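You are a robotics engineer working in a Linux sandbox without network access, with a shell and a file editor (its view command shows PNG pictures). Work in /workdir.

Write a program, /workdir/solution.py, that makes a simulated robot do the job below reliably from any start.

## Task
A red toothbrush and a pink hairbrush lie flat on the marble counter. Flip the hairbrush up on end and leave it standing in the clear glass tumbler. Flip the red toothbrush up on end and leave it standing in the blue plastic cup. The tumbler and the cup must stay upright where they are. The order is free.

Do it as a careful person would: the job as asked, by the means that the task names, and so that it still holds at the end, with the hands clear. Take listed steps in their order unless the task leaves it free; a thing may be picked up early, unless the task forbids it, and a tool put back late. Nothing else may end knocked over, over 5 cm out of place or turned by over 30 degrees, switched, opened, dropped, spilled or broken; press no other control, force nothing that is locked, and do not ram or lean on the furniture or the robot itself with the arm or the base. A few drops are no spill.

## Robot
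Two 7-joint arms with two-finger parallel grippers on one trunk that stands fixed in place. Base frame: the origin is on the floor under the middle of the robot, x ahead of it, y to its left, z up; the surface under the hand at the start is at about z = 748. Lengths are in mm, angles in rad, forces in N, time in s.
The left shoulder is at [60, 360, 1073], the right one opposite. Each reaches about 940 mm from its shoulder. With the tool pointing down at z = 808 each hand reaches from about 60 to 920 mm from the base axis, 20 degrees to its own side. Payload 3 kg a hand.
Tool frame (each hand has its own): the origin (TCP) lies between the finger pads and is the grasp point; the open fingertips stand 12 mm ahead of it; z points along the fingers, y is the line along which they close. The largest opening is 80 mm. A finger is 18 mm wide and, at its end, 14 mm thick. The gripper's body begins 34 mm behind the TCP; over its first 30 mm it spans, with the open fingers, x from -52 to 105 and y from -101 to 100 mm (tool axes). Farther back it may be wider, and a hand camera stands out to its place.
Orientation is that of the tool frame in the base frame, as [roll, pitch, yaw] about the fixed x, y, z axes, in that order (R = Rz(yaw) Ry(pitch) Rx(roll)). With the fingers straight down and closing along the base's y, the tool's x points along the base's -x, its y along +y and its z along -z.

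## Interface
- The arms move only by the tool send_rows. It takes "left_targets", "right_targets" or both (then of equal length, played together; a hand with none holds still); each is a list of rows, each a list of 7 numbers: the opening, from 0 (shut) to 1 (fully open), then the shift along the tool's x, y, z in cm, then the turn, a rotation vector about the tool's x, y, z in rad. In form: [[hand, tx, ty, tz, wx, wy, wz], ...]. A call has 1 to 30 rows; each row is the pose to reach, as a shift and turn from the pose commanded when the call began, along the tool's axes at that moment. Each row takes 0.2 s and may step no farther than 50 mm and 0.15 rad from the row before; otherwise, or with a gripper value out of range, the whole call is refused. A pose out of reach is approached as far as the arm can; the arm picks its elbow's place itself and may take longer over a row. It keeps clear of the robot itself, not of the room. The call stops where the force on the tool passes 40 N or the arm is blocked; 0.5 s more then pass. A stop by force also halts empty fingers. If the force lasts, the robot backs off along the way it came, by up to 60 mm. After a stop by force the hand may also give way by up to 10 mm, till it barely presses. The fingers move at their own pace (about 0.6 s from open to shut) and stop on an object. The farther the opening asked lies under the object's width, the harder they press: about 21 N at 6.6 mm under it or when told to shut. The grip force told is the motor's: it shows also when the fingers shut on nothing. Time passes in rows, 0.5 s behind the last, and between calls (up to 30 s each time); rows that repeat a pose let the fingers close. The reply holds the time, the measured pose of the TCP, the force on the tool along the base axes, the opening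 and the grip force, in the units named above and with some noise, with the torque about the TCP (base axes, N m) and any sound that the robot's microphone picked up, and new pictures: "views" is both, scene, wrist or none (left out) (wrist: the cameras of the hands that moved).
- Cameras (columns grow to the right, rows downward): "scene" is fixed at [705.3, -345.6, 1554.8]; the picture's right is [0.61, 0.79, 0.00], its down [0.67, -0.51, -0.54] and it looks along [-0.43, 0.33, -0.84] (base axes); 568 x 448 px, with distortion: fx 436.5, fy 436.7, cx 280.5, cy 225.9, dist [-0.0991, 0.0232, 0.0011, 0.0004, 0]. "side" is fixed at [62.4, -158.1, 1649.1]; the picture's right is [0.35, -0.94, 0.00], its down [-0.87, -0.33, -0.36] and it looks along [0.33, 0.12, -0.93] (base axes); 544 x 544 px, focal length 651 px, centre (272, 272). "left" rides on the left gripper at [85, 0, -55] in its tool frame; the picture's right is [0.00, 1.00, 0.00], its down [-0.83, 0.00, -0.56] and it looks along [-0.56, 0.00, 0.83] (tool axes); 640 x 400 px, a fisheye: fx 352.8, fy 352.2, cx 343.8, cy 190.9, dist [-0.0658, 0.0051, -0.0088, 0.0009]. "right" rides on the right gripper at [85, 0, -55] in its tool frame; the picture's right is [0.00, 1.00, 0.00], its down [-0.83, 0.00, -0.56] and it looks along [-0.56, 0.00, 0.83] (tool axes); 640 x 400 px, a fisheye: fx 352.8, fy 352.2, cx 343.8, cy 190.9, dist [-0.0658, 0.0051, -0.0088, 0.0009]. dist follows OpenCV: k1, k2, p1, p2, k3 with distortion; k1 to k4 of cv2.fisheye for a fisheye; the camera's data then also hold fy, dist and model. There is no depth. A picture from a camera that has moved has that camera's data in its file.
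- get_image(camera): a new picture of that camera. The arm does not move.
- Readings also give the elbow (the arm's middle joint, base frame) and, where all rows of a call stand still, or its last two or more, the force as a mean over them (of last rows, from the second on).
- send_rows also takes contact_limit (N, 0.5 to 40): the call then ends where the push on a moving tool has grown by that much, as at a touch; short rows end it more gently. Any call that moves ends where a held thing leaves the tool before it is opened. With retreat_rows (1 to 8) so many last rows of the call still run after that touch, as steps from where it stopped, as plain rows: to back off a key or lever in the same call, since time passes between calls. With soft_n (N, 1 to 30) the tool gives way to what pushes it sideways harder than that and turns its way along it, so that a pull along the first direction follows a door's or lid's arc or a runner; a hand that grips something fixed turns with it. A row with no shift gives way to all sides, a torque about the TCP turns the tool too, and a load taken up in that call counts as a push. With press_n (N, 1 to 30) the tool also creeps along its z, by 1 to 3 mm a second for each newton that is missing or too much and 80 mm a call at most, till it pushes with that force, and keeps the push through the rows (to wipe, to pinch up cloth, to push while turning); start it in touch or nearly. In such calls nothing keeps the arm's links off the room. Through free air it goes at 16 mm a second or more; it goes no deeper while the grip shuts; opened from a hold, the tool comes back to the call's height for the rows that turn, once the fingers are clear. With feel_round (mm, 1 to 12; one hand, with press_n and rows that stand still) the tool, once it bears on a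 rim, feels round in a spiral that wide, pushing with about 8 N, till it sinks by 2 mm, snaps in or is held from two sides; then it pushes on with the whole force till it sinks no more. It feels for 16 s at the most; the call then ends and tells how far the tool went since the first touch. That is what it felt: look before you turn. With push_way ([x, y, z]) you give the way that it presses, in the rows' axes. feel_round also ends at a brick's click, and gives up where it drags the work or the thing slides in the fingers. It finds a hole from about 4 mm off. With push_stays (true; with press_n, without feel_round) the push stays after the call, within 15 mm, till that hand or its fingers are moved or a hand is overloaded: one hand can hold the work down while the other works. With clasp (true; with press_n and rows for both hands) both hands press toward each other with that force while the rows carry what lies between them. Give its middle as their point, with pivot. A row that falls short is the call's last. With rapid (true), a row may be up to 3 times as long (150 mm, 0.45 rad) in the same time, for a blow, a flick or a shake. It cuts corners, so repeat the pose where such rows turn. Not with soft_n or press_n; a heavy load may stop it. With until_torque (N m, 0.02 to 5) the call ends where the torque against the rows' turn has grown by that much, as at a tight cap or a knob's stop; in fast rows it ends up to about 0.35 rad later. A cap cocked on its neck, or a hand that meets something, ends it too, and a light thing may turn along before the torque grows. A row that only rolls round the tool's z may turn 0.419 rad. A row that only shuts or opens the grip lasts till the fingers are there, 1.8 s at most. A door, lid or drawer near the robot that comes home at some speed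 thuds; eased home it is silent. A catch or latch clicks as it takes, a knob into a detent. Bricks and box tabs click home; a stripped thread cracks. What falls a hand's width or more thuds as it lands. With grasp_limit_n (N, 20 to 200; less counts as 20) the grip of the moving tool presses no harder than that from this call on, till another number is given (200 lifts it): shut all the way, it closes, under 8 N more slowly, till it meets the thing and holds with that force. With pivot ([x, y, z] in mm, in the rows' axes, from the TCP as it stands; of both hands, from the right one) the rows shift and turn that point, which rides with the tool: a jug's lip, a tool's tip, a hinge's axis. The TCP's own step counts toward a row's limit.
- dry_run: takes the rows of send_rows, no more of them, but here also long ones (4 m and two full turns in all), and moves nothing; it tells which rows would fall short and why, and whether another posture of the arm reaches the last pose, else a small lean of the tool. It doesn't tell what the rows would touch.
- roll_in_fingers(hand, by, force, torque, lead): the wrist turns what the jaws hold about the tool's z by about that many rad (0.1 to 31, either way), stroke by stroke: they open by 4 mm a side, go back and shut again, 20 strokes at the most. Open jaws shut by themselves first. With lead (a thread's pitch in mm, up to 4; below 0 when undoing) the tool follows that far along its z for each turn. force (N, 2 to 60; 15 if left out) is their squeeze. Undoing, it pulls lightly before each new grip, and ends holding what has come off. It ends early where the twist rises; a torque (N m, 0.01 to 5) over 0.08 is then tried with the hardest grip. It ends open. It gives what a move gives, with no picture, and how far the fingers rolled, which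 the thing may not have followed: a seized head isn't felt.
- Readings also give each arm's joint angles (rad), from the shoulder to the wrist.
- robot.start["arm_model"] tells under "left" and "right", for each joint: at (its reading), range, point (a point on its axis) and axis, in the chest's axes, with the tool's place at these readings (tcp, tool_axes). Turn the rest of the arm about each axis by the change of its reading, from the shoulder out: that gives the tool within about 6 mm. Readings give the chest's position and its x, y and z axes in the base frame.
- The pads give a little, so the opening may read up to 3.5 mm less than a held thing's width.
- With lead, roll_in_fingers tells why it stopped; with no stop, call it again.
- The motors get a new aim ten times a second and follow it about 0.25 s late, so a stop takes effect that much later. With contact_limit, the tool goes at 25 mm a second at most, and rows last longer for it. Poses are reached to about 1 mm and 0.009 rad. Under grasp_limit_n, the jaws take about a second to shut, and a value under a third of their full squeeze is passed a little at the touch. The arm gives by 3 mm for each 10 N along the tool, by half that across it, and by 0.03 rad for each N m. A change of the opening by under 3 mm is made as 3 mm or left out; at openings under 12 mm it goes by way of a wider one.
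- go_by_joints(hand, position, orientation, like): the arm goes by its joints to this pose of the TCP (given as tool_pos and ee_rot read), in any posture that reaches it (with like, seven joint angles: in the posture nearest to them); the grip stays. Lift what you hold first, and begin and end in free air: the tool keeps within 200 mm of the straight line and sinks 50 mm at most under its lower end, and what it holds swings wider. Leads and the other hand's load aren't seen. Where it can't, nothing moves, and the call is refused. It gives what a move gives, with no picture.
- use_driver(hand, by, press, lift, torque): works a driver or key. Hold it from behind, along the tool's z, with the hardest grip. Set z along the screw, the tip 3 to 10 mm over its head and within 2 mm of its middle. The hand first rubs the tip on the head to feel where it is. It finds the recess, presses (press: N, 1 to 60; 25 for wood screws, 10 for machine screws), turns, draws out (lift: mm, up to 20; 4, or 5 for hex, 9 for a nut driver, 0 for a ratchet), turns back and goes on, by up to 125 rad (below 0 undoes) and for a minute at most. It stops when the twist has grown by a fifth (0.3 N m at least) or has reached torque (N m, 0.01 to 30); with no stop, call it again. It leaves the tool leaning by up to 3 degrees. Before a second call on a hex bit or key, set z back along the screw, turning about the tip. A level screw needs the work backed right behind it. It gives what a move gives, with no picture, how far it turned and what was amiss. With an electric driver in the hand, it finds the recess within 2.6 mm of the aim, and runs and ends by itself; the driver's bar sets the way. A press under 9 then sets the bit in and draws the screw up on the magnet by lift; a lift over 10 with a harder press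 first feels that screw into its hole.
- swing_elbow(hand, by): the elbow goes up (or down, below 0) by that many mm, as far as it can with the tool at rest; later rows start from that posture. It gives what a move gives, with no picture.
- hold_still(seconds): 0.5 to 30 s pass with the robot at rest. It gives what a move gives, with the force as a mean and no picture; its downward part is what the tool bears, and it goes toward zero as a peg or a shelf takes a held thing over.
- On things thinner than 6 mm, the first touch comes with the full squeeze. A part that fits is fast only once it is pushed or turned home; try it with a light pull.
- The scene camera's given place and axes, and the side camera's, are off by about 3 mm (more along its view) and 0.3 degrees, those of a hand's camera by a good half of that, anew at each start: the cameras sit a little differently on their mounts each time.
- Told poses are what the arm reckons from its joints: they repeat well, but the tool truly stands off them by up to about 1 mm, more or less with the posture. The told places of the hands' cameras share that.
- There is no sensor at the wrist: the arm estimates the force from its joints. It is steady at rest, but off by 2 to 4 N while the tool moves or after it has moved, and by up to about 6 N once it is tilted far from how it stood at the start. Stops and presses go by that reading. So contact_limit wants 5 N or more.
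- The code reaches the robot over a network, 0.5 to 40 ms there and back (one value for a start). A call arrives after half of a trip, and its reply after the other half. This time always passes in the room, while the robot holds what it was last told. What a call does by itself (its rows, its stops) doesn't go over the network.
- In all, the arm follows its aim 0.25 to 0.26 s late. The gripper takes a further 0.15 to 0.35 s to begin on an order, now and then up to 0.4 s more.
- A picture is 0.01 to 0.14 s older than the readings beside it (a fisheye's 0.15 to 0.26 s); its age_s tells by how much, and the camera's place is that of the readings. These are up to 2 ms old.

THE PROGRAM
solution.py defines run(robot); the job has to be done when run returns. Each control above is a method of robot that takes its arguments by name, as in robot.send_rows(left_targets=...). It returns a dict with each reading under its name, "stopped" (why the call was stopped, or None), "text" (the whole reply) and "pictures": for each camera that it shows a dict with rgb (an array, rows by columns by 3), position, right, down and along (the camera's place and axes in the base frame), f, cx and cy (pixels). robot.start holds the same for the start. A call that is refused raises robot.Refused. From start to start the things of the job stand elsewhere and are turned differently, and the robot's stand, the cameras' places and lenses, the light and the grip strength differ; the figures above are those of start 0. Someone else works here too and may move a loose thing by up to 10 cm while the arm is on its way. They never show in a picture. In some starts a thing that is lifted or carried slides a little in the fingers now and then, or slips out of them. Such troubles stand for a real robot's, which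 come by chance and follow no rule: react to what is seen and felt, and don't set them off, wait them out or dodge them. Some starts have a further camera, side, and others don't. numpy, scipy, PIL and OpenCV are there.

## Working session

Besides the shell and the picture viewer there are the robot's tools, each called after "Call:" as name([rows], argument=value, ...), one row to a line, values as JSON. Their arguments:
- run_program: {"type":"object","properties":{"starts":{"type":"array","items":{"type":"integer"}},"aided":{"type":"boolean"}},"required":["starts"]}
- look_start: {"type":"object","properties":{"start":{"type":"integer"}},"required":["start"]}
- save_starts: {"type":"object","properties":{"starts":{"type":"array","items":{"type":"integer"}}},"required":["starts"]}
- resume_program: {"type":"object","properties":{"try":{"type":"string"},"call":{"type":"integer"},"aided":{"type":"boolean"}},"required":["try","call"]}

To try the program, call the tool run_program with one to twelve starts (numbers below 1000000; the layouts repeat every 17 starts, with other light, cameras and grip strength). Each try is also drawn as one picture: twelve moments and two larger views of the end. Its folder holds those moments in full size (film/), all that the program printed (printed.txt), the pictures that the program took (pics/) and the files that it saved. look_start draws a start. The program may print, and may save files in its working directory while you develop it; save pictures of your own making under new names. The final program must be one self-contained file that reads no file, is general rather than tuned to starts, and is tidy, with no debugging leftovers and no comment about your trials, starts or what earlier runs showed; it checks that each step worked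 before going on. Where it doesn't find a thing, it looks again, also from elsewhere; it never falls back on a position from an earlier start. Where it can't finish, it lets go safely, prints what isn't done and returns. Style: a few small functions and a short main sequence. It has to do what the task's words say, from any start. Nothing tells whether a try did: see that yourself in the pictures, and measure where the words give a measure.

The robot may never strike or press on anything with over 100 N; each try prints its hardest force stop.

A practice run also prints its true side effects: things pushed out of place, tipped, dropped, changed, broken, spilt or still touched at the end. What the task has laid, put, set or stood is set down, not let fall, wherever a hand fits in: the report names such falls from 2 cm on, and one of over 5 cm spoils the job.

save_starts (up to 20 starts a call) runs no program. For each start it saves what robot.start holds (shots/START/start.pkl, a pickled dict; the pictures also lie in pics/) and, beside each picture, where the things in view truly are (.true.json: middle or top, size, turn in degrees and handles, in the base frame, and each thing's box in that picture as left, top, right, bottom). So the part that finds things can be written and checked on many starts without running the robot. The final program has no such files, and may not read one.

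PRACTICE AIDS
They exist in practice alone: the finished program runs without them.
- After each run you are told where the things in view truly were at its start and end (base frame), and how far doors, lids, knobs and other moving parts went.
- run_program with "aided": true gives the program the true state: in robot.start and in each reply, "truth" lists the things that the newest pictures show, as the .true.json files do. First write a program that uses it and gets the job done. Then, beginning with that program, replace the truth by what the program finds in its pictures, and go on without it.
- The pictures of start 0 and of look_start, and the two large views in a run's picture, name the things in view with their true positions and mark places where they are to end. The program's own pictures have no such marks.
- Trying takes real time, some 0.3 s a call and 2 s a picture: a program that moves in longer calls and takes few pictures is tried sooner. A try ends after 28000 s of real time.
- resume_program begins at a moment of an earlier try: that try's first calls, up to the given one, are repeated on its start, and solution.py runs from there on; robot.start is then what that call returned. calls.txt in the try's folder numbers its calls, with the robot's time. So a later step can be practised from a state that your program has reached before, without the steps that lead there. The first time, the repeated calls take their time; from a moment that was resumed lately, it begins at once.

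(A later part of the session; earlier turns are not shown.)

Call:
run_program(starts=[46,47,48,49,50,51,54,55,57,58,61,65], aided=true)

```text
start 46: the program ran to its end; ended at 123 s after 85 calls; force stops 0; side effects: none; picture: runs/021_start46/film.png
truly, at the start (base frame, mm): hairbrush middle [424.0, 408.0, 768.0], turned 133.0 degrees; tumbler top [515.0, -13.0, 760.0], turned 147.0 degrees; toothbrush middle [404.0, -307.0, 756.0], turned -104.0 degrees; beaker top [494.0, -187.0, 752.0], turned -164.0 degrees; plastic cup middle [494.0, -187.0, 798.0], turned -164.0 degrees; tumbler middle [515.0, -13.0, 794.0], turned 147.0 degrees; blue cloth middle [659.0, -384.0, 749.0], its own corners [[512.0, -529.0, 749.0], [793.0, -531.0, 749.0], [801.0, -248.0, 749.0], [519.0, -245.0, 749.0]], 100% lying open; top vanity drawer middle [548.0, -233.0, 653.0], slid to 0.0 (shut 0.0, open 575.0); bar of soap middle [835.0, -150.0, 772.0], turned -81.0 degrees
truly, at the end (base frame, mm): hairbrush middle [542.0, -3.0, 865.0], turned 19.0 degrees; tumbler top [515.0, -13.0, 760.0], turned 147.0 degrees; toothbrush middle [501.0, -204.0, 838.0], turned -70.0 degrees; beaker top [494.0, -187.0, 752.0], turned -164.0 degrees; socket switch middle [670.0, -535.0, 1147.0], turned to -7.0 degrees (shut -7.0, open 7.0)
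truly, parts that move: top vanity drawer slides from 0 (shut) to 575 (open) mm: 0 at the start, 0 to 0 on the way, 0 at the end; socket switch turns from -7 (shut) to 7 (open) degrees: -7 at the start, -7 to -7 on the way, -7 at the end; second vanity drawer slides from 0 (shut) to 575 (open) mm: 0 at the start, 0 to 0 on the way, 0 at the end; soap pump bottle pump slides from 0 (shut) to 13 (open) mm: -0 at the start, -0 to -0 on the way, -0 at the end; third vanity drawer slides from 0 (shut) to 575 (open) mm: 0 at the start, 0 to 0 on the way, 0 at the end; towel ring turns from 0 (shut) to 100 (open) degrees: 0 at the start, 0 to 0 on the way, 0 at the end; spray bottle trigger turns from 0 (shut) to 20 (open) degrees: -0 at the start, -0 to -0 on the way, -0 at the end
Done: the toothbrush stands in the plastic cup.
Done: the hairbrush stands in the tumbler.

start 47: the program ran to its end; ended at 124 s after 87 calls; force stops 0; side effects: none; picture: runs/021_start47/film.png
truly, at the start (base frame, mm): hairbrush middle [499.0, 354.0, 768.0], turned 34.0 degrees; tumbler top [539.0, 95.0, 760.0], turned -2.0 degrees; toothbrush middle [445.0, -309.0, 756.0], turned -54.0 degrees; beaker top [408.0, -47.0, 752.0], turned 98.0 degrees; blue cloth middle [709.0, -384.0, 749.0], its own corners [[562.0, -529.0, 749.0], [843.0, -531.0, 749.0], [851.0, -248.0, 749.0], [570.0, -245.0, 749.0]], 100% lying open; plastic cup middle [408.0, -47.0, 798.0], turned 98.0 degrees; top vanity drawer middle [598.0, -233.0, 653.0], slid to 0.0 (shut 0.0, open 575.0); tumbler middle [539.0, 95.0, 794.0], turned -2.0 degrees; bar of soap middle [885.0, -150.0, 772.0], turned -81.0 degrees; sponge middle [898.0, -287.0, 764.0]; soap dish middle [885.0, -150.0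, 760.0], turned -85.0 degrees; spray bottle trigger middle [933.0, -467.0, 973.0], turned to -0.0 degrees (shut 0.0, open 20.0); lid middle [995.0, -135.0, 949.0], turned -80.0 degrees; toothbrush middle [975.0, -336.0, 846.0], turned 134.0 degrees
truly, at the end (base frame, mm): hairbrush middle [562.0, 113.0, 865.0], turned 34.0 degrees; tumbler top [539.0, 95.0, 760.0], turned -2.0 degrees; toothbrush middle [423.0, -57.0, 838.0], turned -36.0 degrees; beaker top [408.0, -47.0, 752.0], turned 98.0 degrees
truly, parts that move: top vanity drawer slides from 0 (shut) to 575 (open) mm: 0 at the start, 0 to 0 on the way, 0 at the end; spray bottle trigger turns from 0 (shut) to 20 (open) degrees: -0 at the start, -0 to -0 on the way, -0 at the end; second vanity drawer slides from 0 (shut) to 575 (open) mm: 0 at the start, 0 to 0 on the way, 0 at the end; third vanity drawer slides from 0 (shut) to 575 (open) mm: 0 at the start, 0 to 0 on the way, 0 at the end; pop-up drain stopper slides from 0 (shut) to 10 (open) mm: -0 at the start, -0 to -0 on the way, -0 at the end; tap lever turns from 0 (shut) to 40 (open) degrees: -0 at the start, -0 to -0 on the way, -0 at the end; soap pump bottle pump slides from 0 (shut) to 13 (open) mm: -0 at the start, -0 to -0 on the way, -0 at the end; socket switch turns from -7 (shut) to 7 (open) degrees: -7 at the start, -7 to -7 on the way, -7 at the end
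Done: the toothbrush stands in the plastic cup.
Done: the hairbrush stands in the tumbler.

start 48: the program ran to its end; ended at 250 s after 169 calls; force stops 0; side effects: none; picture: runs/021_start48/film.png
truly, at the start (base frame, mm): hairbrush middle [651.0, 369.0, 768.0], turned 89.0 degrees; tumbler top [721.0, -4.0, 760.0], turned 168.0 degrees; toothbrush middle [525.0, -64.0, 756.0], turned 13.0 degrees; beaker top [648.0, -250.0, 752.0], turned -173.0 degrees; plastic cup middle [648.0, -250.0, 798.0], turned -173.0 degrees; tumbler middle [721.0, -4.0, 794.0], turned 168.0 degrees; top vanity drawer middle [748.0, -283.0, 653.0], slid to 0.0 (shut 0.0, open 575.0)
truly, at the end (base frame, mm): hairbrush middle [745.0, 12.0, 865.0], turned 35.0 degrees; tumbler top [721.0, -4.0, 760.0], turned 169.0 degrees; toothbrush middle [647.0, -268.0, 838.0], turned -83.0 degrees; beaker top [648.0, -250.0, 752.0], turned -173.0 degrees
truly, parts that move: top vanity drawer slides from 0 (shut) to 575 (open) mm: 0 at the start, 0 to 0 on the way, 0 at the end; second vanity drawer slides from 0 (shut) to 575 (open) mm: 0 at the start, 0 to 0 on the way, 0 at the end; third vanity drawer slides from 0 (shut) to 575 (open) mm: 0 at the start, 0 to 0 on the way, 0 at the end; spray bottle trigger turns from 0 (shut) to 20 (open) degrees: -0 at the start, -0 to -0 on the way, -0 at the end; towel ring turns from 0 (shut) to 100 (open) degrees: 0 at the start, 0 to 0 on the way, 0 at the end; pop-up drain stopper slides from 0 (shut) to 10 (open) mm: -0 at the start, -0 to -0 on the way, -0 at the end; soap pump bottle pump slides from 0 (shut) to 13 (open) mm: -0 at the start, -0 to -0 on the way, -0 at the end; socket switch turns from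 -7 (shut) to 7 (open) degrees: -7 at the start, -7 to -7 on the way, -7 at the end
Setback: the toothbrush slipped out of the fingers.
Setback: the toothbrush no longer lies where it did.
Setback: the toothbrush slipped out of the fingers.
Done: the toothbrush stands in the plastic cup.
Done: the hairbrush stands in the tumbler.

start 49: the program ran to its end; ended at 304 s after 223 calls; force stops 0; side effects: none; picture: runs/021_start49/film.png
truly, at the start (base frame, mm): hairbrush middle [522.0, 292.0, 768.0], turned 114.0 degrees; tumbler top [508.0, -31.0, 760.0], turned 160.0 degrees; toothbrush middle [583.0, -193.0, 756.0], turned 34.0 degrees; beaker top [608.0, -333.0, 752.0], turned 173.0 degrees; plastic cup middle [608.0, -333.0, 798.0], turned 173.0 degrees; tumbler middle [508.0, -31.0, 794.0], turned 160.0 degrees; top vanity drawer middle [747.0, -383.0, 653.0], slid to 0.0 (shut 0.0, open 575.0); blue cloth middle [859.0, -534.0, 749.0], its own corners [[712.0, -679.0, 749.0], [993.0, -681.0, 749.0], [1001.0, -398.0, 749.0], [719.0, -395.0, 749.0]], 100% lying open
truly, at the end (base frame, mm): hairbrush middle [535.0, -21.0, 865.0], turned 15.0 degrees; tumbler top [508.0, -31.0, 760.0], turned 160.0 degrees; toothbrush middle [601.0, -351.0, 838.0], turned -106.0 degrees; beaker top [608.0, -333.0, 752.0], turned 173.0 degrees
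truly, parts that move: top vanity drawer slides from 0 (shut) to 575 (open) mm: 0 at the start, 0 to 0 on the way, 0 at the end; second vanity drawer slides from 0 (shut) to 575 (open) mm: 0 at the start, 0 to 0 on the way, 0 at the end; third vanity drawer slides from 0 (shut) to 575 (open) mm: 0 at the start, 0 to 0 on the way, 0 at the end; soap pump bottle pump slides from 0 (shut) to 13 (open) mm: -0 at the start, -0 to -0 on the way, -0 at the end; towel ring turns from 0 (shut) to 100 (open) degrees: 0 at the start, 0 to 0 on the way, 0 at the end
Setback: the left arm was stopped: stopped (left hand): the held thing left the tool; the commanded pose is now the measured one.
Setback: the toothbrush slipped out of the fingers.
Setback: the hairbrush did not go into the tumbler.
Done: the toothbrush stands in the plastic cup.
Done: the hairbrush stands in the tumbler.

start 50: the program ran to its end; ended at 196 s after 137 calls; force stops 0; side effects: none; picture: runs/021_start50/film.png
truly, at the start (base frame, mm): hairbrush middle [574.0, 280.0, 768.0], turned 88.0 degrees; tumbler top [440.0, -10.0, 760.0], turned -158.0 degrees; toothbrush middle [472.0, -399.0, 756.0], turned -58.0 degrees; beaker top [625.0, 0.0, 752.0], turned 146.0 degrees; tumbler middle [440.0, -10.0, 794.0], turned -158.0 degrees; plastic cup middle [625.0, 0.0, 798.0], turned 146.0 degrees
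truly, at the end (base frame, mm): hairbrush middle [463.0, 7.0, 865.0], turned 38.0 degrees; tumbler top [440.0, -10.0, 760.0], turned -158.0 degrees; toothbrush middle [616.0, 15.0, 838.0], turned 125.0 degrees; beaker top [626.0, -1.0, 752.0], turned 146.0 degrees
truly, parts that move: top vanity drawer slides from 0 (shut) to 575 (open) mm: 0 at the start, 0 to 0 on the way, 0 at the end; soap pump bottle pump slides from 0 (shut) to 13 (open) mm: -0 at the start, -0 to -0 on the way, -0 at the end; second vanity drawer slides from 0 (shut) to 575 (open) mm: 0 at the start, 0 to 0 on the way, 0 at the end; third vanity drawer slides from 0 (shut) to 575 (open) mm: 0 at the start, 0 to 0 on the way, 0 at the end; pop-up drain stopper slides from 0 (shut) to 10 (open) mm: -0 at the start, -0 to -0 on the way, -0 at the end
Setback: the toothbrush slipped out of the fingers.
Setback: the hairbrush no longer lies where it did.
Done: the toothbrush stands in the plastic cup.
Done: the hairbrush stands in the tumbler.

start 51: the program ran to its end; ended at 203 s after 140 calls; force stops 0; side effects: none; picture: runs/021_start51/film.png
truly, at the start (base frame, mm): hairbrush middle [401.0, 42.0, 768.0], turned -18.0 degrees; tumbler top [442.0, -230.0, 760.0], turned -19.0 degrees; toothbrush middle [323.0, -176.0, 756.0], turned -66.0 degrees; beaker top [551.0, -220.0, 752.0], turned -90.0 degrees; tumbler middle [442.0, -230.0, 794.0], turned -19.0 degrees; plastic cup middle [551.0, -220.0, 798.0], turned -90.0 degrees; blue cloth middle [609.0, -434.0, 749.0], its own corners [[462.0, -579.0, 749.0], [743.0, -581.0, 749.0], [751.0, -298.0, 749.0], [470.0, -295.0, 749.0]], 100% lying open; top vanity drawer middle [498.0, -283.0, 653.0],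 slid to 0.0 (shut 0.0, open 575.0); spray bottle trigger middle [833.0, -517.0, 973.0], turned to -0.0 degrees (shut 0.0, open 20.0); sponge middle [798.0, -337.0, 764.0]; bar of soap middle [785.0, -200.0, 772.0], turned -81.0 degrees; soap dish middle [785.0, -200.0, 760.0], turned -85.0 degrees; nail brush middle [778.0, -542.0, 765.0], turned -88.0 degrees
truly, at the end (base frame, mm): hairbrush middle [457.0, -255.0, 865.0], turned -54.0 degrees; tumbler top [442.0, -230.0, 760.0], turned -19.0 degrees; toothbrush middle [545.0, -237.0, 838.0], turned -109.0 degrees; beaker top [551.0, -220.0, 752.0], turned -90.0 degrees
truly, parts that move: top vanity drawer slides from 0 (shut) to 575 (open) mm: 0 at the start, 0 to 0 on the way, 0 at the end; spray bottle trigger turns from 0 (shut) to 20 (open) degrees: -0 at the start, -0 to -0 on the way, -0 at the end; second vanity drawer slides from 0 (shut) to 575 (open) mm: 0 at the start, 0 to 0 on the way, 0 at the end; socket switch turns from -7 (shut) to 7 (open) degrees: -7 at the start, -7 to -7 on the way, -7 at the end; third vanity drawer slides from 0 (shut) to 575 (open) mm: 0 at the start, 0 to 0 on the way, 0 at the end; soap pump bottle pump slides from 0 (shut) to 13 (open) mm: -0 at the start, -0 to -0 on the way, -0 at the end
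Setback: the toothbrush no longer lies where it did.
Done: the toothbrush stands in the plastic cup.
Done: the hairbrush stands in the tumbler.

start 54: the program ran to its end; ended at 190 s after 134 calls; force stops 0; side effects: none; picture: runs/021_start54/film.png
truly, at the start (base frame, mm): hairbrush middle [323.0, 138.0, 768.0], turned -79.0 degrees; tumbler top [463.0, 116.0, 760.0], turned 129.0 degrees; toothbrush middle [384.0, -161.0, 756.0], turned 26.0 degrees; beaker top [387.0, -355.0, 752.0], turned 45.0 degrees; plastic cup middle [387.0, -355.0, 798.0], turned 45.0 degrees; blue cloth middle [659.0, -384.0, 749.0], its own corners [[512.0, -529.0, 749.0], [793.0, -531.0, 749.0], [801.0, -248.0, 749.0], [519.0, -245.0, 749.0]], 100% lying open; soap pump bottle pump middle [947.0, -11.0, 906.0], slid to -0.0 (shut 0.0, open 13.0); tumbler middle [463.0, 116.0, 794.0], turned 129.0 degrees; soap pump bottle middle [950.0, -20.0, 816.0], turned -75.0 degrees; top vanity drawer middle [548.0, -233.0, 653.0], slid to 0.0 (shut 0.0, open 575.0); bar of soap middle [835.0, -150.0, 772.0], turned -81.0 degrees; soap dish middle [835.0, -150.0, 760.0], turned -85.0 degrees; mouthwash bottle middle [945.0, -135.0, 854.0], turned -80.0 degrees; sponge middle [848.0, -287.0, 764.0]; nail brush middle [828.0, -492.0, 765.0], turned -88.0 degrees
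truly, at the end (base frame, mm): hairbrush middle [454.0, 88.0, 865.0], turned -108.0 degrees; tumbler top [463.0, 116.0, 760.0], turned 129.0 degrees; toothbrush middle [381.0, -372.0, 838.0], turned -106.0 degrees; beaker top [387.0, -355.0, 752.0], turned 45.0 degrees; plastic cup middle [387.0, -355.0, 798.0], turned 45.0 degrees
truly, parts that move: soap pump bottle pump slides from 0 (shut) to 13 (open) mm: -0 at the start, -0 to -0 on the way, -0 at the end; top vanity drawer slides from 0 (shut) to 575 (open) mm: 0 at the start, 0 to 0 on the way, 0 at the end; second vanity drawer slides from 0 (shut) to 575 (open) mm: 0 at the start, 0 to 0 on the way, 0 at the end; spray bottle trigger turns from 0 (shut) to 20 (open) degrees: -0 at the start, -0 to -0 on the way, -0 at the end; third vanity drawer slides from 0 (shut) to 575 (open) mm: 0 at the start, 0 to 0 on the way, 0 at the end; socket switch turns from -7 (shut) to 7 (open) degrees: -7 at the start, -7 to -7 on the way, -7 at the end
Setback: the toothbrush no longer lies where it did.
Done: the toothbrush stands in the plastic cup.
Done: the hairbrush stands in the tumbler.

start 55: the program ran to its end; ended at 124 s after 86 calls; force stops 0; side effects: none; picture: runs/021_start55/film.png
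truly, at the start (base frame, mm): hairbrush middle [335.0, 391.0, 768.0], turned 84.0 degrees; tumbler top [296.0, -56.0, 760.0], turned 38.0 degrees; toothbrush middle [334.0, -291.0, 756.0], turned 165.0 degrees; beaker top [434.0, -102.0, 752.0], turned 39.0 degrees; plastic cup middle [434.0, -102.0, 798.0], turned 39.0 degrees; blue cloth middle [609.0, -384.0, 749.0], its own corners [[462.0, -529.0, 749.0], [743.0, -531.0, 749.0], [751.0, -248.0, 749.0], [470.0, -245.0, 749.0]], 100% lying open; tumbler middle [296.0, -56.0, 794.0], turned 38.0 degrees; tap lever middle [848.0, 547.0, 844.0], turned to -0.0 degrees (shut 0.0, open 40.0); tap temperature dial middle [867.0, 546.0, 836.0], turned to 0.0 degrees (shut 0.0, open 90.0); bar of soap middle [785.0, -150.0, 772.0], turned -81.0 degrees; sponge middle [798.0, -287.0, 764.0]; soap dish middle [785.0, -150.0, 760.0], turned -85.0 degrees; spray bottle trigger middle [833.0, -467.0, 973.0], turned to -0.0 degrees (shut 0.0, open 20.0); soap pump bottle pump middle [897.0, -10.0, 906.0], slid to -0.0 (shut 0.0, open 13.0)
truly, at the end (base frame, mm): hairbrush middle [323.0, -65.0, 865.0], turned -20.0 degrees; tumbler top [296.0, -56.0, 760.0], turned 38.0 degrees; toothbrush middle [420.0, -113.0, 838.0], turned -137.0 degrees; beaker top [434.0, -102.0, 752.0], turned 39.0 degrees; socket switch middle [620.0, -535.0, 1147.0], turned to -7.0 degrees (shut -7.0, open 7.0)
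truly, parts that move: tap lever turns from 0 (shut) to 40 (open) degrees: -0 at the start, -0 to -0 on the way, -0 at the end; tap temperature dial turns from 0 (shut) to 90 (open) degrees: 0 at the start, 0 to 0 on the way, 0 at the end; spray bottle trigger turns from 0 (shut) to 20 (open) degrees: -0 at the start, -0 to -0 on the way, -0 at the end; soap pump bottle pump slides from 0 (shut) to 13 (open) mm: -0 at the start, -0 to -0 on the way, -0 at the end; socket switch turns from -7 (shut) to 7 (open) degrees: -7 at the start, -7 to -7 on the way, -7 at the end; second vanity drawer slides from 0 (shut) to 575 (open) mm: 0 at the start, 0 to 0 on the way, 0 at the end; top vanity drawer slides from 0 (shut) to 575 (open) mm: 0 at the start, 0 to 0 on the way, 0 at the end; third vanity drawer slides from 0 (shut) to 575 (open) mm: 0 at the start, 0 to 0 on the way, 0 at the end
Done: the toothbrush stands in the plastic cup.
Done: the hairbrush stands in the tumbler.

start 57: the program ran to its end; ended at 154 s after 102 calls; force stops 0; side effects: none; picture: runs/021_start57/film.png
truly, at the start (base frame, mm): hairbrush middle [358.0, 277.0, 768.0], turned -52.0 degrees; tumbler top [287.0, -151.0, 760.0], turned -150.0 degrees; toothbrush middle [396.0, -167.0, 756.0], turned -100.0 degrees; beaker top [404.0, -393.0, 752.0], turned -177.0 degrees; plastic cup middle [404.0, -393.0, 798.0], turned -177.0 degrees; soap pump bottle pump middle [897.0, -10.0, 906.0], slid to -0.0 (shut 0.0, open 13.0); lid middle [895.0, -135.0, 949.0], turned -80.0 degrees; blue cloth middle [609.0, -384.0, 749.0], its own corners [[462.0, -529.0, 749.0], [743.0, -531.0, 749.0], [751.0, -248.0, 749.0], [470.0, -245.0, 749.0]], 100% lying open; bar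 of soap middle [785.0, -150.0, 772.0], turned -81.0 degrees; soap pump bottle middle [900.0, -20.0, 816.0], turned -75.0 degrees; mouthwash bottle middle [895.0, -135.0, 854.0], turned -80.0 degrees; soap dish middle [785.0, -150.0, 760.0], turned -85.0 degrees; tumbler middle [287.0, -151.0, 794.0], turned -150.0 degrees; top vanity drawer middle [498.0, -233.0, 653.0], slid to 0.0 (shut 0.0, open 575.0); spray bottle trigger middle [833.0, -467.0, 973.0], turned to -0.0 degrees (shut 0.0, open 20.0); sponge middle [798.0, -287.0, 764.0]
truly, at the end (base frame, mm): hairbrush middle [295.0, -179.0, 865.0], turned -71.0 degrees; tumbler top [287.0, -151.0, 760.0], turned -150.0 degrees; toothbrush middle [409.0, -411.0, 838.0], turned -83.0 degrees; beaker top [404.0, -393.0, 752.0], turned -177.0 degrees; socket switch middle [620.0, -535.0, 1147.0], turned to -7.0 degrees (shut -7.0, open 7.0); plastic cup middle [404.0, -393.0, 798.0], turned -177.0 degrees
truly, parts that move: soap pump bottle pump slides from 0 (shut) to 13 (open) mm: -0 at the start, -0 to -0 on the way, -0 at the end; top vanity drawer slides from 0 (shut) to 575 (open) mm: 0 at the start, 0 to 0 on the way, 0 at the end; spray bottle trigger turns from 0 (shut) to 20 (open) degrees: -0 at the start, -0 to -0 on the way, -0 at the end; socket switch turns from -7 (shut) to 7 (open) degrees: -7 at the start, -7 to -7 on the way, -7 at the end; second vanity drawer slides from 0 (shut) to 575 (open) mm: 0 at the start, 0 to 0 on the way, 0 at the end; third vanity drawer slides from 0 (shut) to 575 (open) mm: 0 at the start, 0 to 0 on the way, 0 at the end; pop-up drain stopper slides from 0 (shut) to 10 (open) mm: -0 at the start, -0 to -0 on the way, -0 at the end
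Setback: the right arm was stopped: stopped (right hand): the arm was blocked (forearm on something outside); the commanded pose is now the measured one.
Done: the toothbrush stands in the plastic cup.
Done: the hairbrush stands in the tumbler.

start 58: the program ran to its end; ended at 139 s after 92 calls; force stops 0; side effects: none; picture: runs/021_start58/film.png
truly, at the start (base frame, mm): hairbrush middle [425.0, 393.0, 768.0], turned -141.0 degrees; tumbler top [458.0, -112.0, 760.0], turned 21.0 degrees; toothbrush middle [304.0, -292.0, 756.0], turned -76.0 degrees; beaker top [513.0, 0.0, 752.0], turned -22.0 degrees; tumbler middle [458.0, -112.0, 794.0], turned 21.0 degrees; plastic cup middle [513.0, 0.0, 798.0], turned -22.0 degrees; blue cloth middle [659.0, -384.0, 749.0], its own corners [[512.0, -529.0, 749.0], [793.0, -531.0, 749.0], [801.0, -248.0, 749.0], [520.0, -245.0, 749.0]], 100% lying open; top vanity drawer middle [548.0, -233.0, 653.0], slid to 0.0 (shut 0.0, open 575.0); bar of soap middle [835.0, -150.0, 772.0], turned -81.0 degrees; soap dish middle [835.0, -150.0, 760.0], turned -85.0 degrees; soap pump bottle pump middle [947.0, -10.0, 906.0], slid to -0.0 (shut 0.0, open 13.0); sponge middle [848.0, -287.0, 764.0]
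truly, at the end (base frame, mm): hairbrush middle [431.0, -122.0, 865.0], turned -160.0 degrees; tumbler top [458.0, -112.0, 760.0], turned 21.0 degrees; toothbrush middle [518.0, 17.0, 838.0], turned 74.0 degrees; beaker top [513.0, 0.0, 752.0], turned -22.0 degrees
truly, parts that move: top vanity drawer slides from 0 (shut) to 575 (open) mm: 0 at the start, 0 to 0 on the way, 0 at the end; soap pump bottle pump slides from 0 (shut) to 13 (open) mm: -0 at the start, -0 to -0 on the way, -0 at the end; second vanity drawer slides from 0 (shut) to 575 (open) mm: 0 at the start, 0 to 0 on the way, 0 at the end; spray bottle trigger turns from 0 (shut) to 20 (open) degrees: -0 at the start, -0 to -0 on the way, -0 at the end; third vanity drawer slides from 0 (shut) to 575 (open) mm: 0 at the start, 0 to 0 on the way, 0 at the end; towel ring turns from 0 (shut) to 100 (open) degrees: 0 at the start, 0 to 0 on the way, 0 at the end
Done: the toothbrush stands in the plastic cup.
Done: the hairbrush stands in the tumbler.

start 61: the program ran to its end; ended at 1207 s after 682 calls; force stops 1, the hardest at 40 N; side effects: none; picture: runs/021_start61/film.png
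truly, at the start (base frame, mm): hairbrush middle [448.0, 256.0, 768.0], turned -142.0 degrees; tumbler top [434.0, 67.0, 760.0], turned -93.0 degrees; toothbrush middle [378.0, -313.0, 756.0], turned -127.0 degrees; beaker top [432.0, -158.0, 752.0], turned -72.0 degrees; plastic cup middle [432.0, -158.0, 798.0], turned -72.0 degrees; blue cloth middle [709.0, -484.0, 749.0], its own corners [[562.0, -629.0, 749.0], [843.0, -631.0, 749.0], [851.0, -348.0, 749.0], [570.0, -345.0, 749.0]], 100% lying open; tumbler middle [434.0, 67.0, 794.0], turned -93.0 degrees; top vanity drawer middle [598.0, -333.0, 653.0], slid to 0.0 (shut 0.0, open 575.0); tap lever middle [948.0, 447.0, 844.0], turned to -0.0 degrees (shut 0.0, open 40.0)
truly, at the end (base frame, mm): hairbrush middle [566.0, 245.0, 768.0], turned 128.0 degrees; tumbler top [434.0, 67.0, 760.0], turned -93.0 degrees; toothbrush middle [416.0, -167.0, 838.0], turned -146.0 degrees; beaker top [432.0, -158.0, 752.0], turned -72.0 degrees
truly, parts that move: top vanity drawer slides from 0 (shut) to 575 (open) mm: 0 at the start, 0 to 0 on the way, 0 at the end; tap lever turns from 0 (shut) to 40 (open) degrees: -0 at the start, -0 to -0 on the way, -0 at the end; second vanity drawer slides from 0 (shut) to 575 (open) mm: 0 at the start, 0 to 0 on the way, 0 at the end; spray bottle trigger turns from 0 (shut) to 20 (open) degrees: -0 at the start, -0 to -0 on the way, -0 at the end; third vanity drawer slides from 0 (shut) to 575 (open) mm: 0 at the start, 0 to 0 on the way, 0 at the end; tap temperature dial turns from 0 (shut) to 90 (open) degrees: 0 at the start, 0 to 0 on the way, 0 at the end; towel ring turns from 0 (shut) to 100 (open) degrees: 0 at the start, 0 to 0 on the way, 0 at the end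; soap pump bottle pump slides from 0 (shut) to 13 (open) mm: -0 at the start, -0 to -0 on the way, -0 at the end
Setback: the hairbrush no longer lies where it did.
Setback: the right arm was stopped: stopped (right hand): the held thing left the tool; the commanded pose is now the measured one.
Setback: the way down to the hairbrush was blocked.
Setback: the way down to the hairbrush was blocked.
Setback: the way down to the hairbrush was blocked.
Setback: the way down to the hairbrush was blocked.
Setback: the way down to the hairbrush was blocked.
Setback: the way down to the hairbrush was blocked.
Setback: the fingers missed the hairbrush.
Setback: the way down to the hairbrush was blocked.
Setback: the way down to the hairbrush was blocked.
Setback: the fingers missed the hairbrush.
Setback: the way down to the hairbrush was blocked.
Setback: the fingers missed the hairbrush.
Setback: the way down to the hairbrush was blocked.
Setback: the fingers missed the hairbrush.
Setback: the fingers missed the hairbrush.
Setback: the way down to the hairbrush was blocked.
Setback: the fingers missed the hairbrush.
Setback: the way down to the hairbrush was blocked.
Setback: the fingers missed the hairbrush.
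Setback: the fingers missed the hairbrush.
Setback: the hairbrush no longer lies where it did.
Done: the toothbrush stands in the plastic cup.
Not done: the hairbrush was not seen standing in the tumbler.

start 65: the program ran to its end; ended at 131 s after 96 calls; force stops 0; side effects: none; picture: runs/021_start65/film.png
truly, at the start (base frame, mm): hairbrush middle [651.0, 369.0, 768.0], turned 89.0 degrees; tumbler top [721.0, -4.0, 760.0], turned 168.0 degrees; toothbrush middle [525.0, -64.0, 756.0], turned 13.0 degrees; beaker top [648.0, -250.0, 752.0], turned -173.0 degrees; plastic cup middle [648.0, -250.0, 798.0], turned -173.0 degrees; tumbler middle [721.0, -4.0, 794.0], turned 168.0 degrees; top vanity drawer middle [748.0, -283.0, 653.0], slid to 0.0 (shut 0.0, open 575.0); blue cloth middle [859.0, -434.0, 749.0], its own corners [[712.0, -579.0, 749.0], [993.0, -581.0, 749.0], [1001.0, -298.0, 749.0], [719.0, -295.0, 749.0]], 100% lying open
truly, at the end (base frame, mm): hairbrush middle [742.0, 11.0, 865.0], turned 48.0 degrees; tumbler top [720.0, -9.0, 760.0], turned 169.0 degrees; toothbrush middle [664.0, -242.0, 838.0], turned 17.0 degrees; beaker top [648.0, -250.0, 752.0], turned -173.0 degrees
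truly, parts that move: top vanity drawer slides from 0 (shut) to 575 (open) mm: 0 at the start, 0 to 0 on the way, 0 at the end; spray bottle trigger turns from 0 (shut) to 20 (open) degrees: -0 at the start, -0 to -0 on the way, -0 at the end; towel ring turns from 0 (shut) to 100 (open) degrees: 0 at the start, 0 to 0 on the way, 0 at the end; pop-up drain stopper slides from 0 (shut) to 10 (open) mm: -0 at the start, -0 to -0 on the way, -0 at the end; soap pump bottle pump slides from 0 (shut) to 13 (open) mm: -0 at the start, -0 to -0 on the way, -0 at the end
Done: the toothbrush stands in the plastic cup.
Done: the hairbrush stands in the tumbler.
```

```bash
cd /workdir && for s in 61; do echo == $s; grep -vE '  survey (plast|tumbl|tooth)' runs/021_start$s/trace.txt | cut -c1-150 | sed -n 12,50p; done; echo == 57; grep -vE '  survey ' runs/021_start57/trace.txt | cut -c1-150 | sed -n 11,30p; echo == 49;  grep -vE '  survey ' runs/021_start49/trace.txt | cut -c1-150 | grep -B14 -A2 "did not go"
```

```text
== 61
  59.0  insert True w 7.3
  64.6    let_go tooth OK n8 m0.52 e0.07 [ 459. -150.  754.] [-0.44 -0.22  0.87] d28 err [ 13.  -4.   4. -10.  -6.  -6.]
  79.3    survey hairb OK n2 m0.81 e0.48 [540. 326. 757.] [-0.79 -0.62  0.  ] d0 err [-1. -2.  0. -0. -2.  0.]
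  79.3 SURVEY missing [] cpu 3.0
  79.3 PLAN hairbrush right stand cost 7.6 d 168 tilt -0 side 1 toward 162 cpu 4.1
  97.2  watcher at [193. 346. 365.] cpu 0.2
  97.2    aim m0.93 d3 err [-2. -4.  0. -2. -5.  0.]
 101.0    aim m0.00 d0 err [ -10.  -93.    0.    2. -110.    0.]
 101.0    aim m0.00 d0 err [ -10.  -93.    0.    2. -110.    0.]
 101.0 Setback: the hairbrush no longer lies where it did.
 106.9    let_go hairb OK n9 m0.88 e0.59 [548. 411. 757.] [-0.84 -0.54  0.  ] d105 err [ 0. -5.  0. -0. -4.  0.]
 116.7    survey hairb OK n2 m0.82 e0.39 [548. 416. 757.] [-0.83 -0.55  0.  ] d5 err [ 0. -1.  0.  1. -3.  0.]
 116.7 SURVEY missing [] cpu 3.3
 116.7 PLAN hairbrush right stand cost 7.2 d 168 tilt -0 side 1 toward 162 cpu 4.1
 135.5  watcher at [ -5. 531. 436.] cpu 0.2
 135.5    aim m0.93 d4 err [-2. -4.  0. -2. -5.  0.]
 139.4    aim m0.83 d3 err [-4. -7.  0. -4. -6.  0.]
 145.7  pick None w 67.2
 148.2    stopped go_by_joints stopped (right hand): the held thing left the tool; the commanded pose is now the measured one
 148.2    posture off [ 0.26  0.16 -0.02 -0.16 -0.46 -0.4  -0.11]
 149.9 Setback: the right arm was stopped: stopped (right hand): the held thing left the tool; the commanded pose is now the measured one.
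 151.3  lay_back None w 0.0
 155.6    let_go hairb OK n9 m0.41 e0.13 [430. 286. 757.] [-0.92  0.4   0.  ] d172 err [-85.  47.   0. -84.  50.   0.]
 164.6    survey hairb OK n9 m0.36 e0.07 [435. 278. 757.] [-0.88  0.48  0.  ] d17 err [-80.  40.   0. -70.  60.   0.]
 164.6 SURVEY missing [] cpu 5.8
 164.6 PLAN hairbrush right stand cost 11.9 d 134 tilt -8 side 1 toward 180 cpu 1.3
 181.9  watcher at [-217.  368.  578.] cpu 0.2
 181.9    aim m0.39 d13 err [-90.  31.   0. -70.  69.   0.]
 185.8    aim m0.36 d12 err [-83.  29.   0. -63.  66.   0.]
 186.8    stopped send_rows stopped in row 7 (right hand): the force on the tool changed by as much as was asked; the commanded pose now l
 189.3 Setback: the way down to the hairbrush was blocked.
 194.7    let_go hairb OK n9 m0.43 e0.13 [434. 269. 757.] [-0.83  0.56  0.  ] d16 err [-85.  36.   0. -68.  67.   0.]
 194.7    refused go_by_joints it found no way there; nothing moved
 197.7    refused go_by_joints it found no way there; nothing moved
 198.6    refused go_by_joints it found no way there; nothing moved
 206.7    survey hairb OK n9 m0.34 e0.07 [441. 275. 757.] [-0.86  0.5   0.  ] d9 err [-78.  42.   0. -69.  59.   0.]
 206.7 SURVEY missing [] cpu 5.7
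 206.7 PLAN hairbrush right stand cost 11.8 d 136 tilt -0 side 1 toward 180 cpu 1.7
 223.2  watcher at [-218.  367.  579.] cpu 0.2
== 57
  60.0  pick None w 8.9
  66.8    insert plast OK n1 m0.85 e0.22 [ 404. -389.  748.]  d6 err [-0.  4.]
  66.8    held m0.51 e0.26 butt [ 0.4 -4.5  1.7] deg [-2.4  0.8  1.4] err [ -6.   7.   1.  -1. -14.  -1.]
  72.3    insert plast OK n1 m0.82 e0.19 [ 404. -389.  748.]  d5 err [-0.  4.]
  72.3    held m0.49 e0.21 butt [ 0.5 -2.6  1.2] deg [-1.6  0.9  0.6] err [-11.  10.   1.   2. -17.  -0.]
  77.1  insert True w 8.9
  82.9    let_go tooth OK n1 m0.66 e0.43 [ 405. -371.  758.] [ 0.03 -0.48  0.88] d29 err [  0.   3.   7.  -3. -14.  -1.]
  95.0 SURVEY missing [] cpu 3.2
  95.0 PLAN hairbrush right stand cost 7.2 d 168 tilt -0 side 1 toward -72 cpu 3.7
 114.4  watcher at [346. 193. 365.] cpu 0.3
 114.4    aim m0.87 d7 err [ 4. -2.  0.  1. -4.  0.]
 119.0    aim m0.85 d2 err [ 3. -1.  0. -0. -4.  0.]
 124.5  pick None w 67.2
 130.6    insert tumbl OK n1 m0.21 e-0.01 [ 289. -151.  748.]  d8 err [2. 0.]
 130.6    held m0.53 e0.23 butt [ 0.7 -3.6 -1.7] deg [-1.9 -1.3  1.4] err [ -0.   4.   3.   7. -25.   2.]
 136.8    insert tumbl OK n1 m0.26 e0.00 [ 289. -151.  748.]  d8 err [2. 0.]
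 136.8    held m0.53 e0.20 butt [-0.3 -0.4  5.1] deg [0.7 1.8 0.3] err [ -2.   9.   4.  10. -28.   0.]
 142.2  insert True w 67.2
 148.2    let_go hairb OK n1 m0.84 e0.69 [ 277. -126.  764.] [ 0.19 -0.53  0.82] d31 err [ -0.   5.   4.   8. -24. -14.]
 154.3 SURVEY missing [] cpu 3.2
== 49
 199.4    stopped send_rows stopped in row 2 (left hand): the force on the tool changed by as much as was asked; the commanded pose now li
 200.8  insert False w 66.8
 204.3    insert tumbl OK n1 m0.58 e0.17 [506. -33. 748.]  d0 err [-2. -2.]
 204.3    held m0.60 e0.31 butt [-0.9  0.7 -5.7] deg [-3.1 -1.2 -0.3] err [ -2. -20.   5.  18.  22.   6.]
 209.4    insert tumbl OK n1 m0.54 e0.13 [506. -33. 748.]  d0 err [-2. -2.]
 209.4    held m0.64 e0.38 butt [-1.4  0.   1.5] deg [-1.   0.5 -0.2] err [ -3. -23.   5.  19.  26.   3.]
 212.2    stopped send_rows stopped in row 2 (left hand): the force on the tool changed by as much as was asked; the commanded pose now li
 213.4  insert False w 66.8
 216.9    insert tumbl OK n1 m0.58 e0.17 [505. -33. 748.]  d0 err [-3. -2.]
 216.9    held m0.56 e0.26 butt [-0.3  0.7  0.9] deg [-2.7  0.5 -0.4] err [ -3. -20.   6.  21.  24.   5.]
 221.9    insert tumbl OK n1 m0.53 e0.13 [506. -33. 748.]  d0 err [-2. -2.]
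 221.9    held m0.62 e0.36 butt [ 0.6 -0.1  1.3] deg [-0.8  0.6 -0.1] err [ -2. -22.   7.  19.  26.   5.]
 224.6    stopped send_rows stopped in row 2 (left hand): the force on the tool changed by as much as was asked; the commanded pose now li
 225.7  insert False w 66.8
 227.8 Setback: the hairbrush did not go into the tumbler.
 232.4    stopped send_rows stopped in row 8 (left hand): the force on the tool changed by as much as was asked; the commanded pose now li
 237.8  lay_back None w 66.5
```

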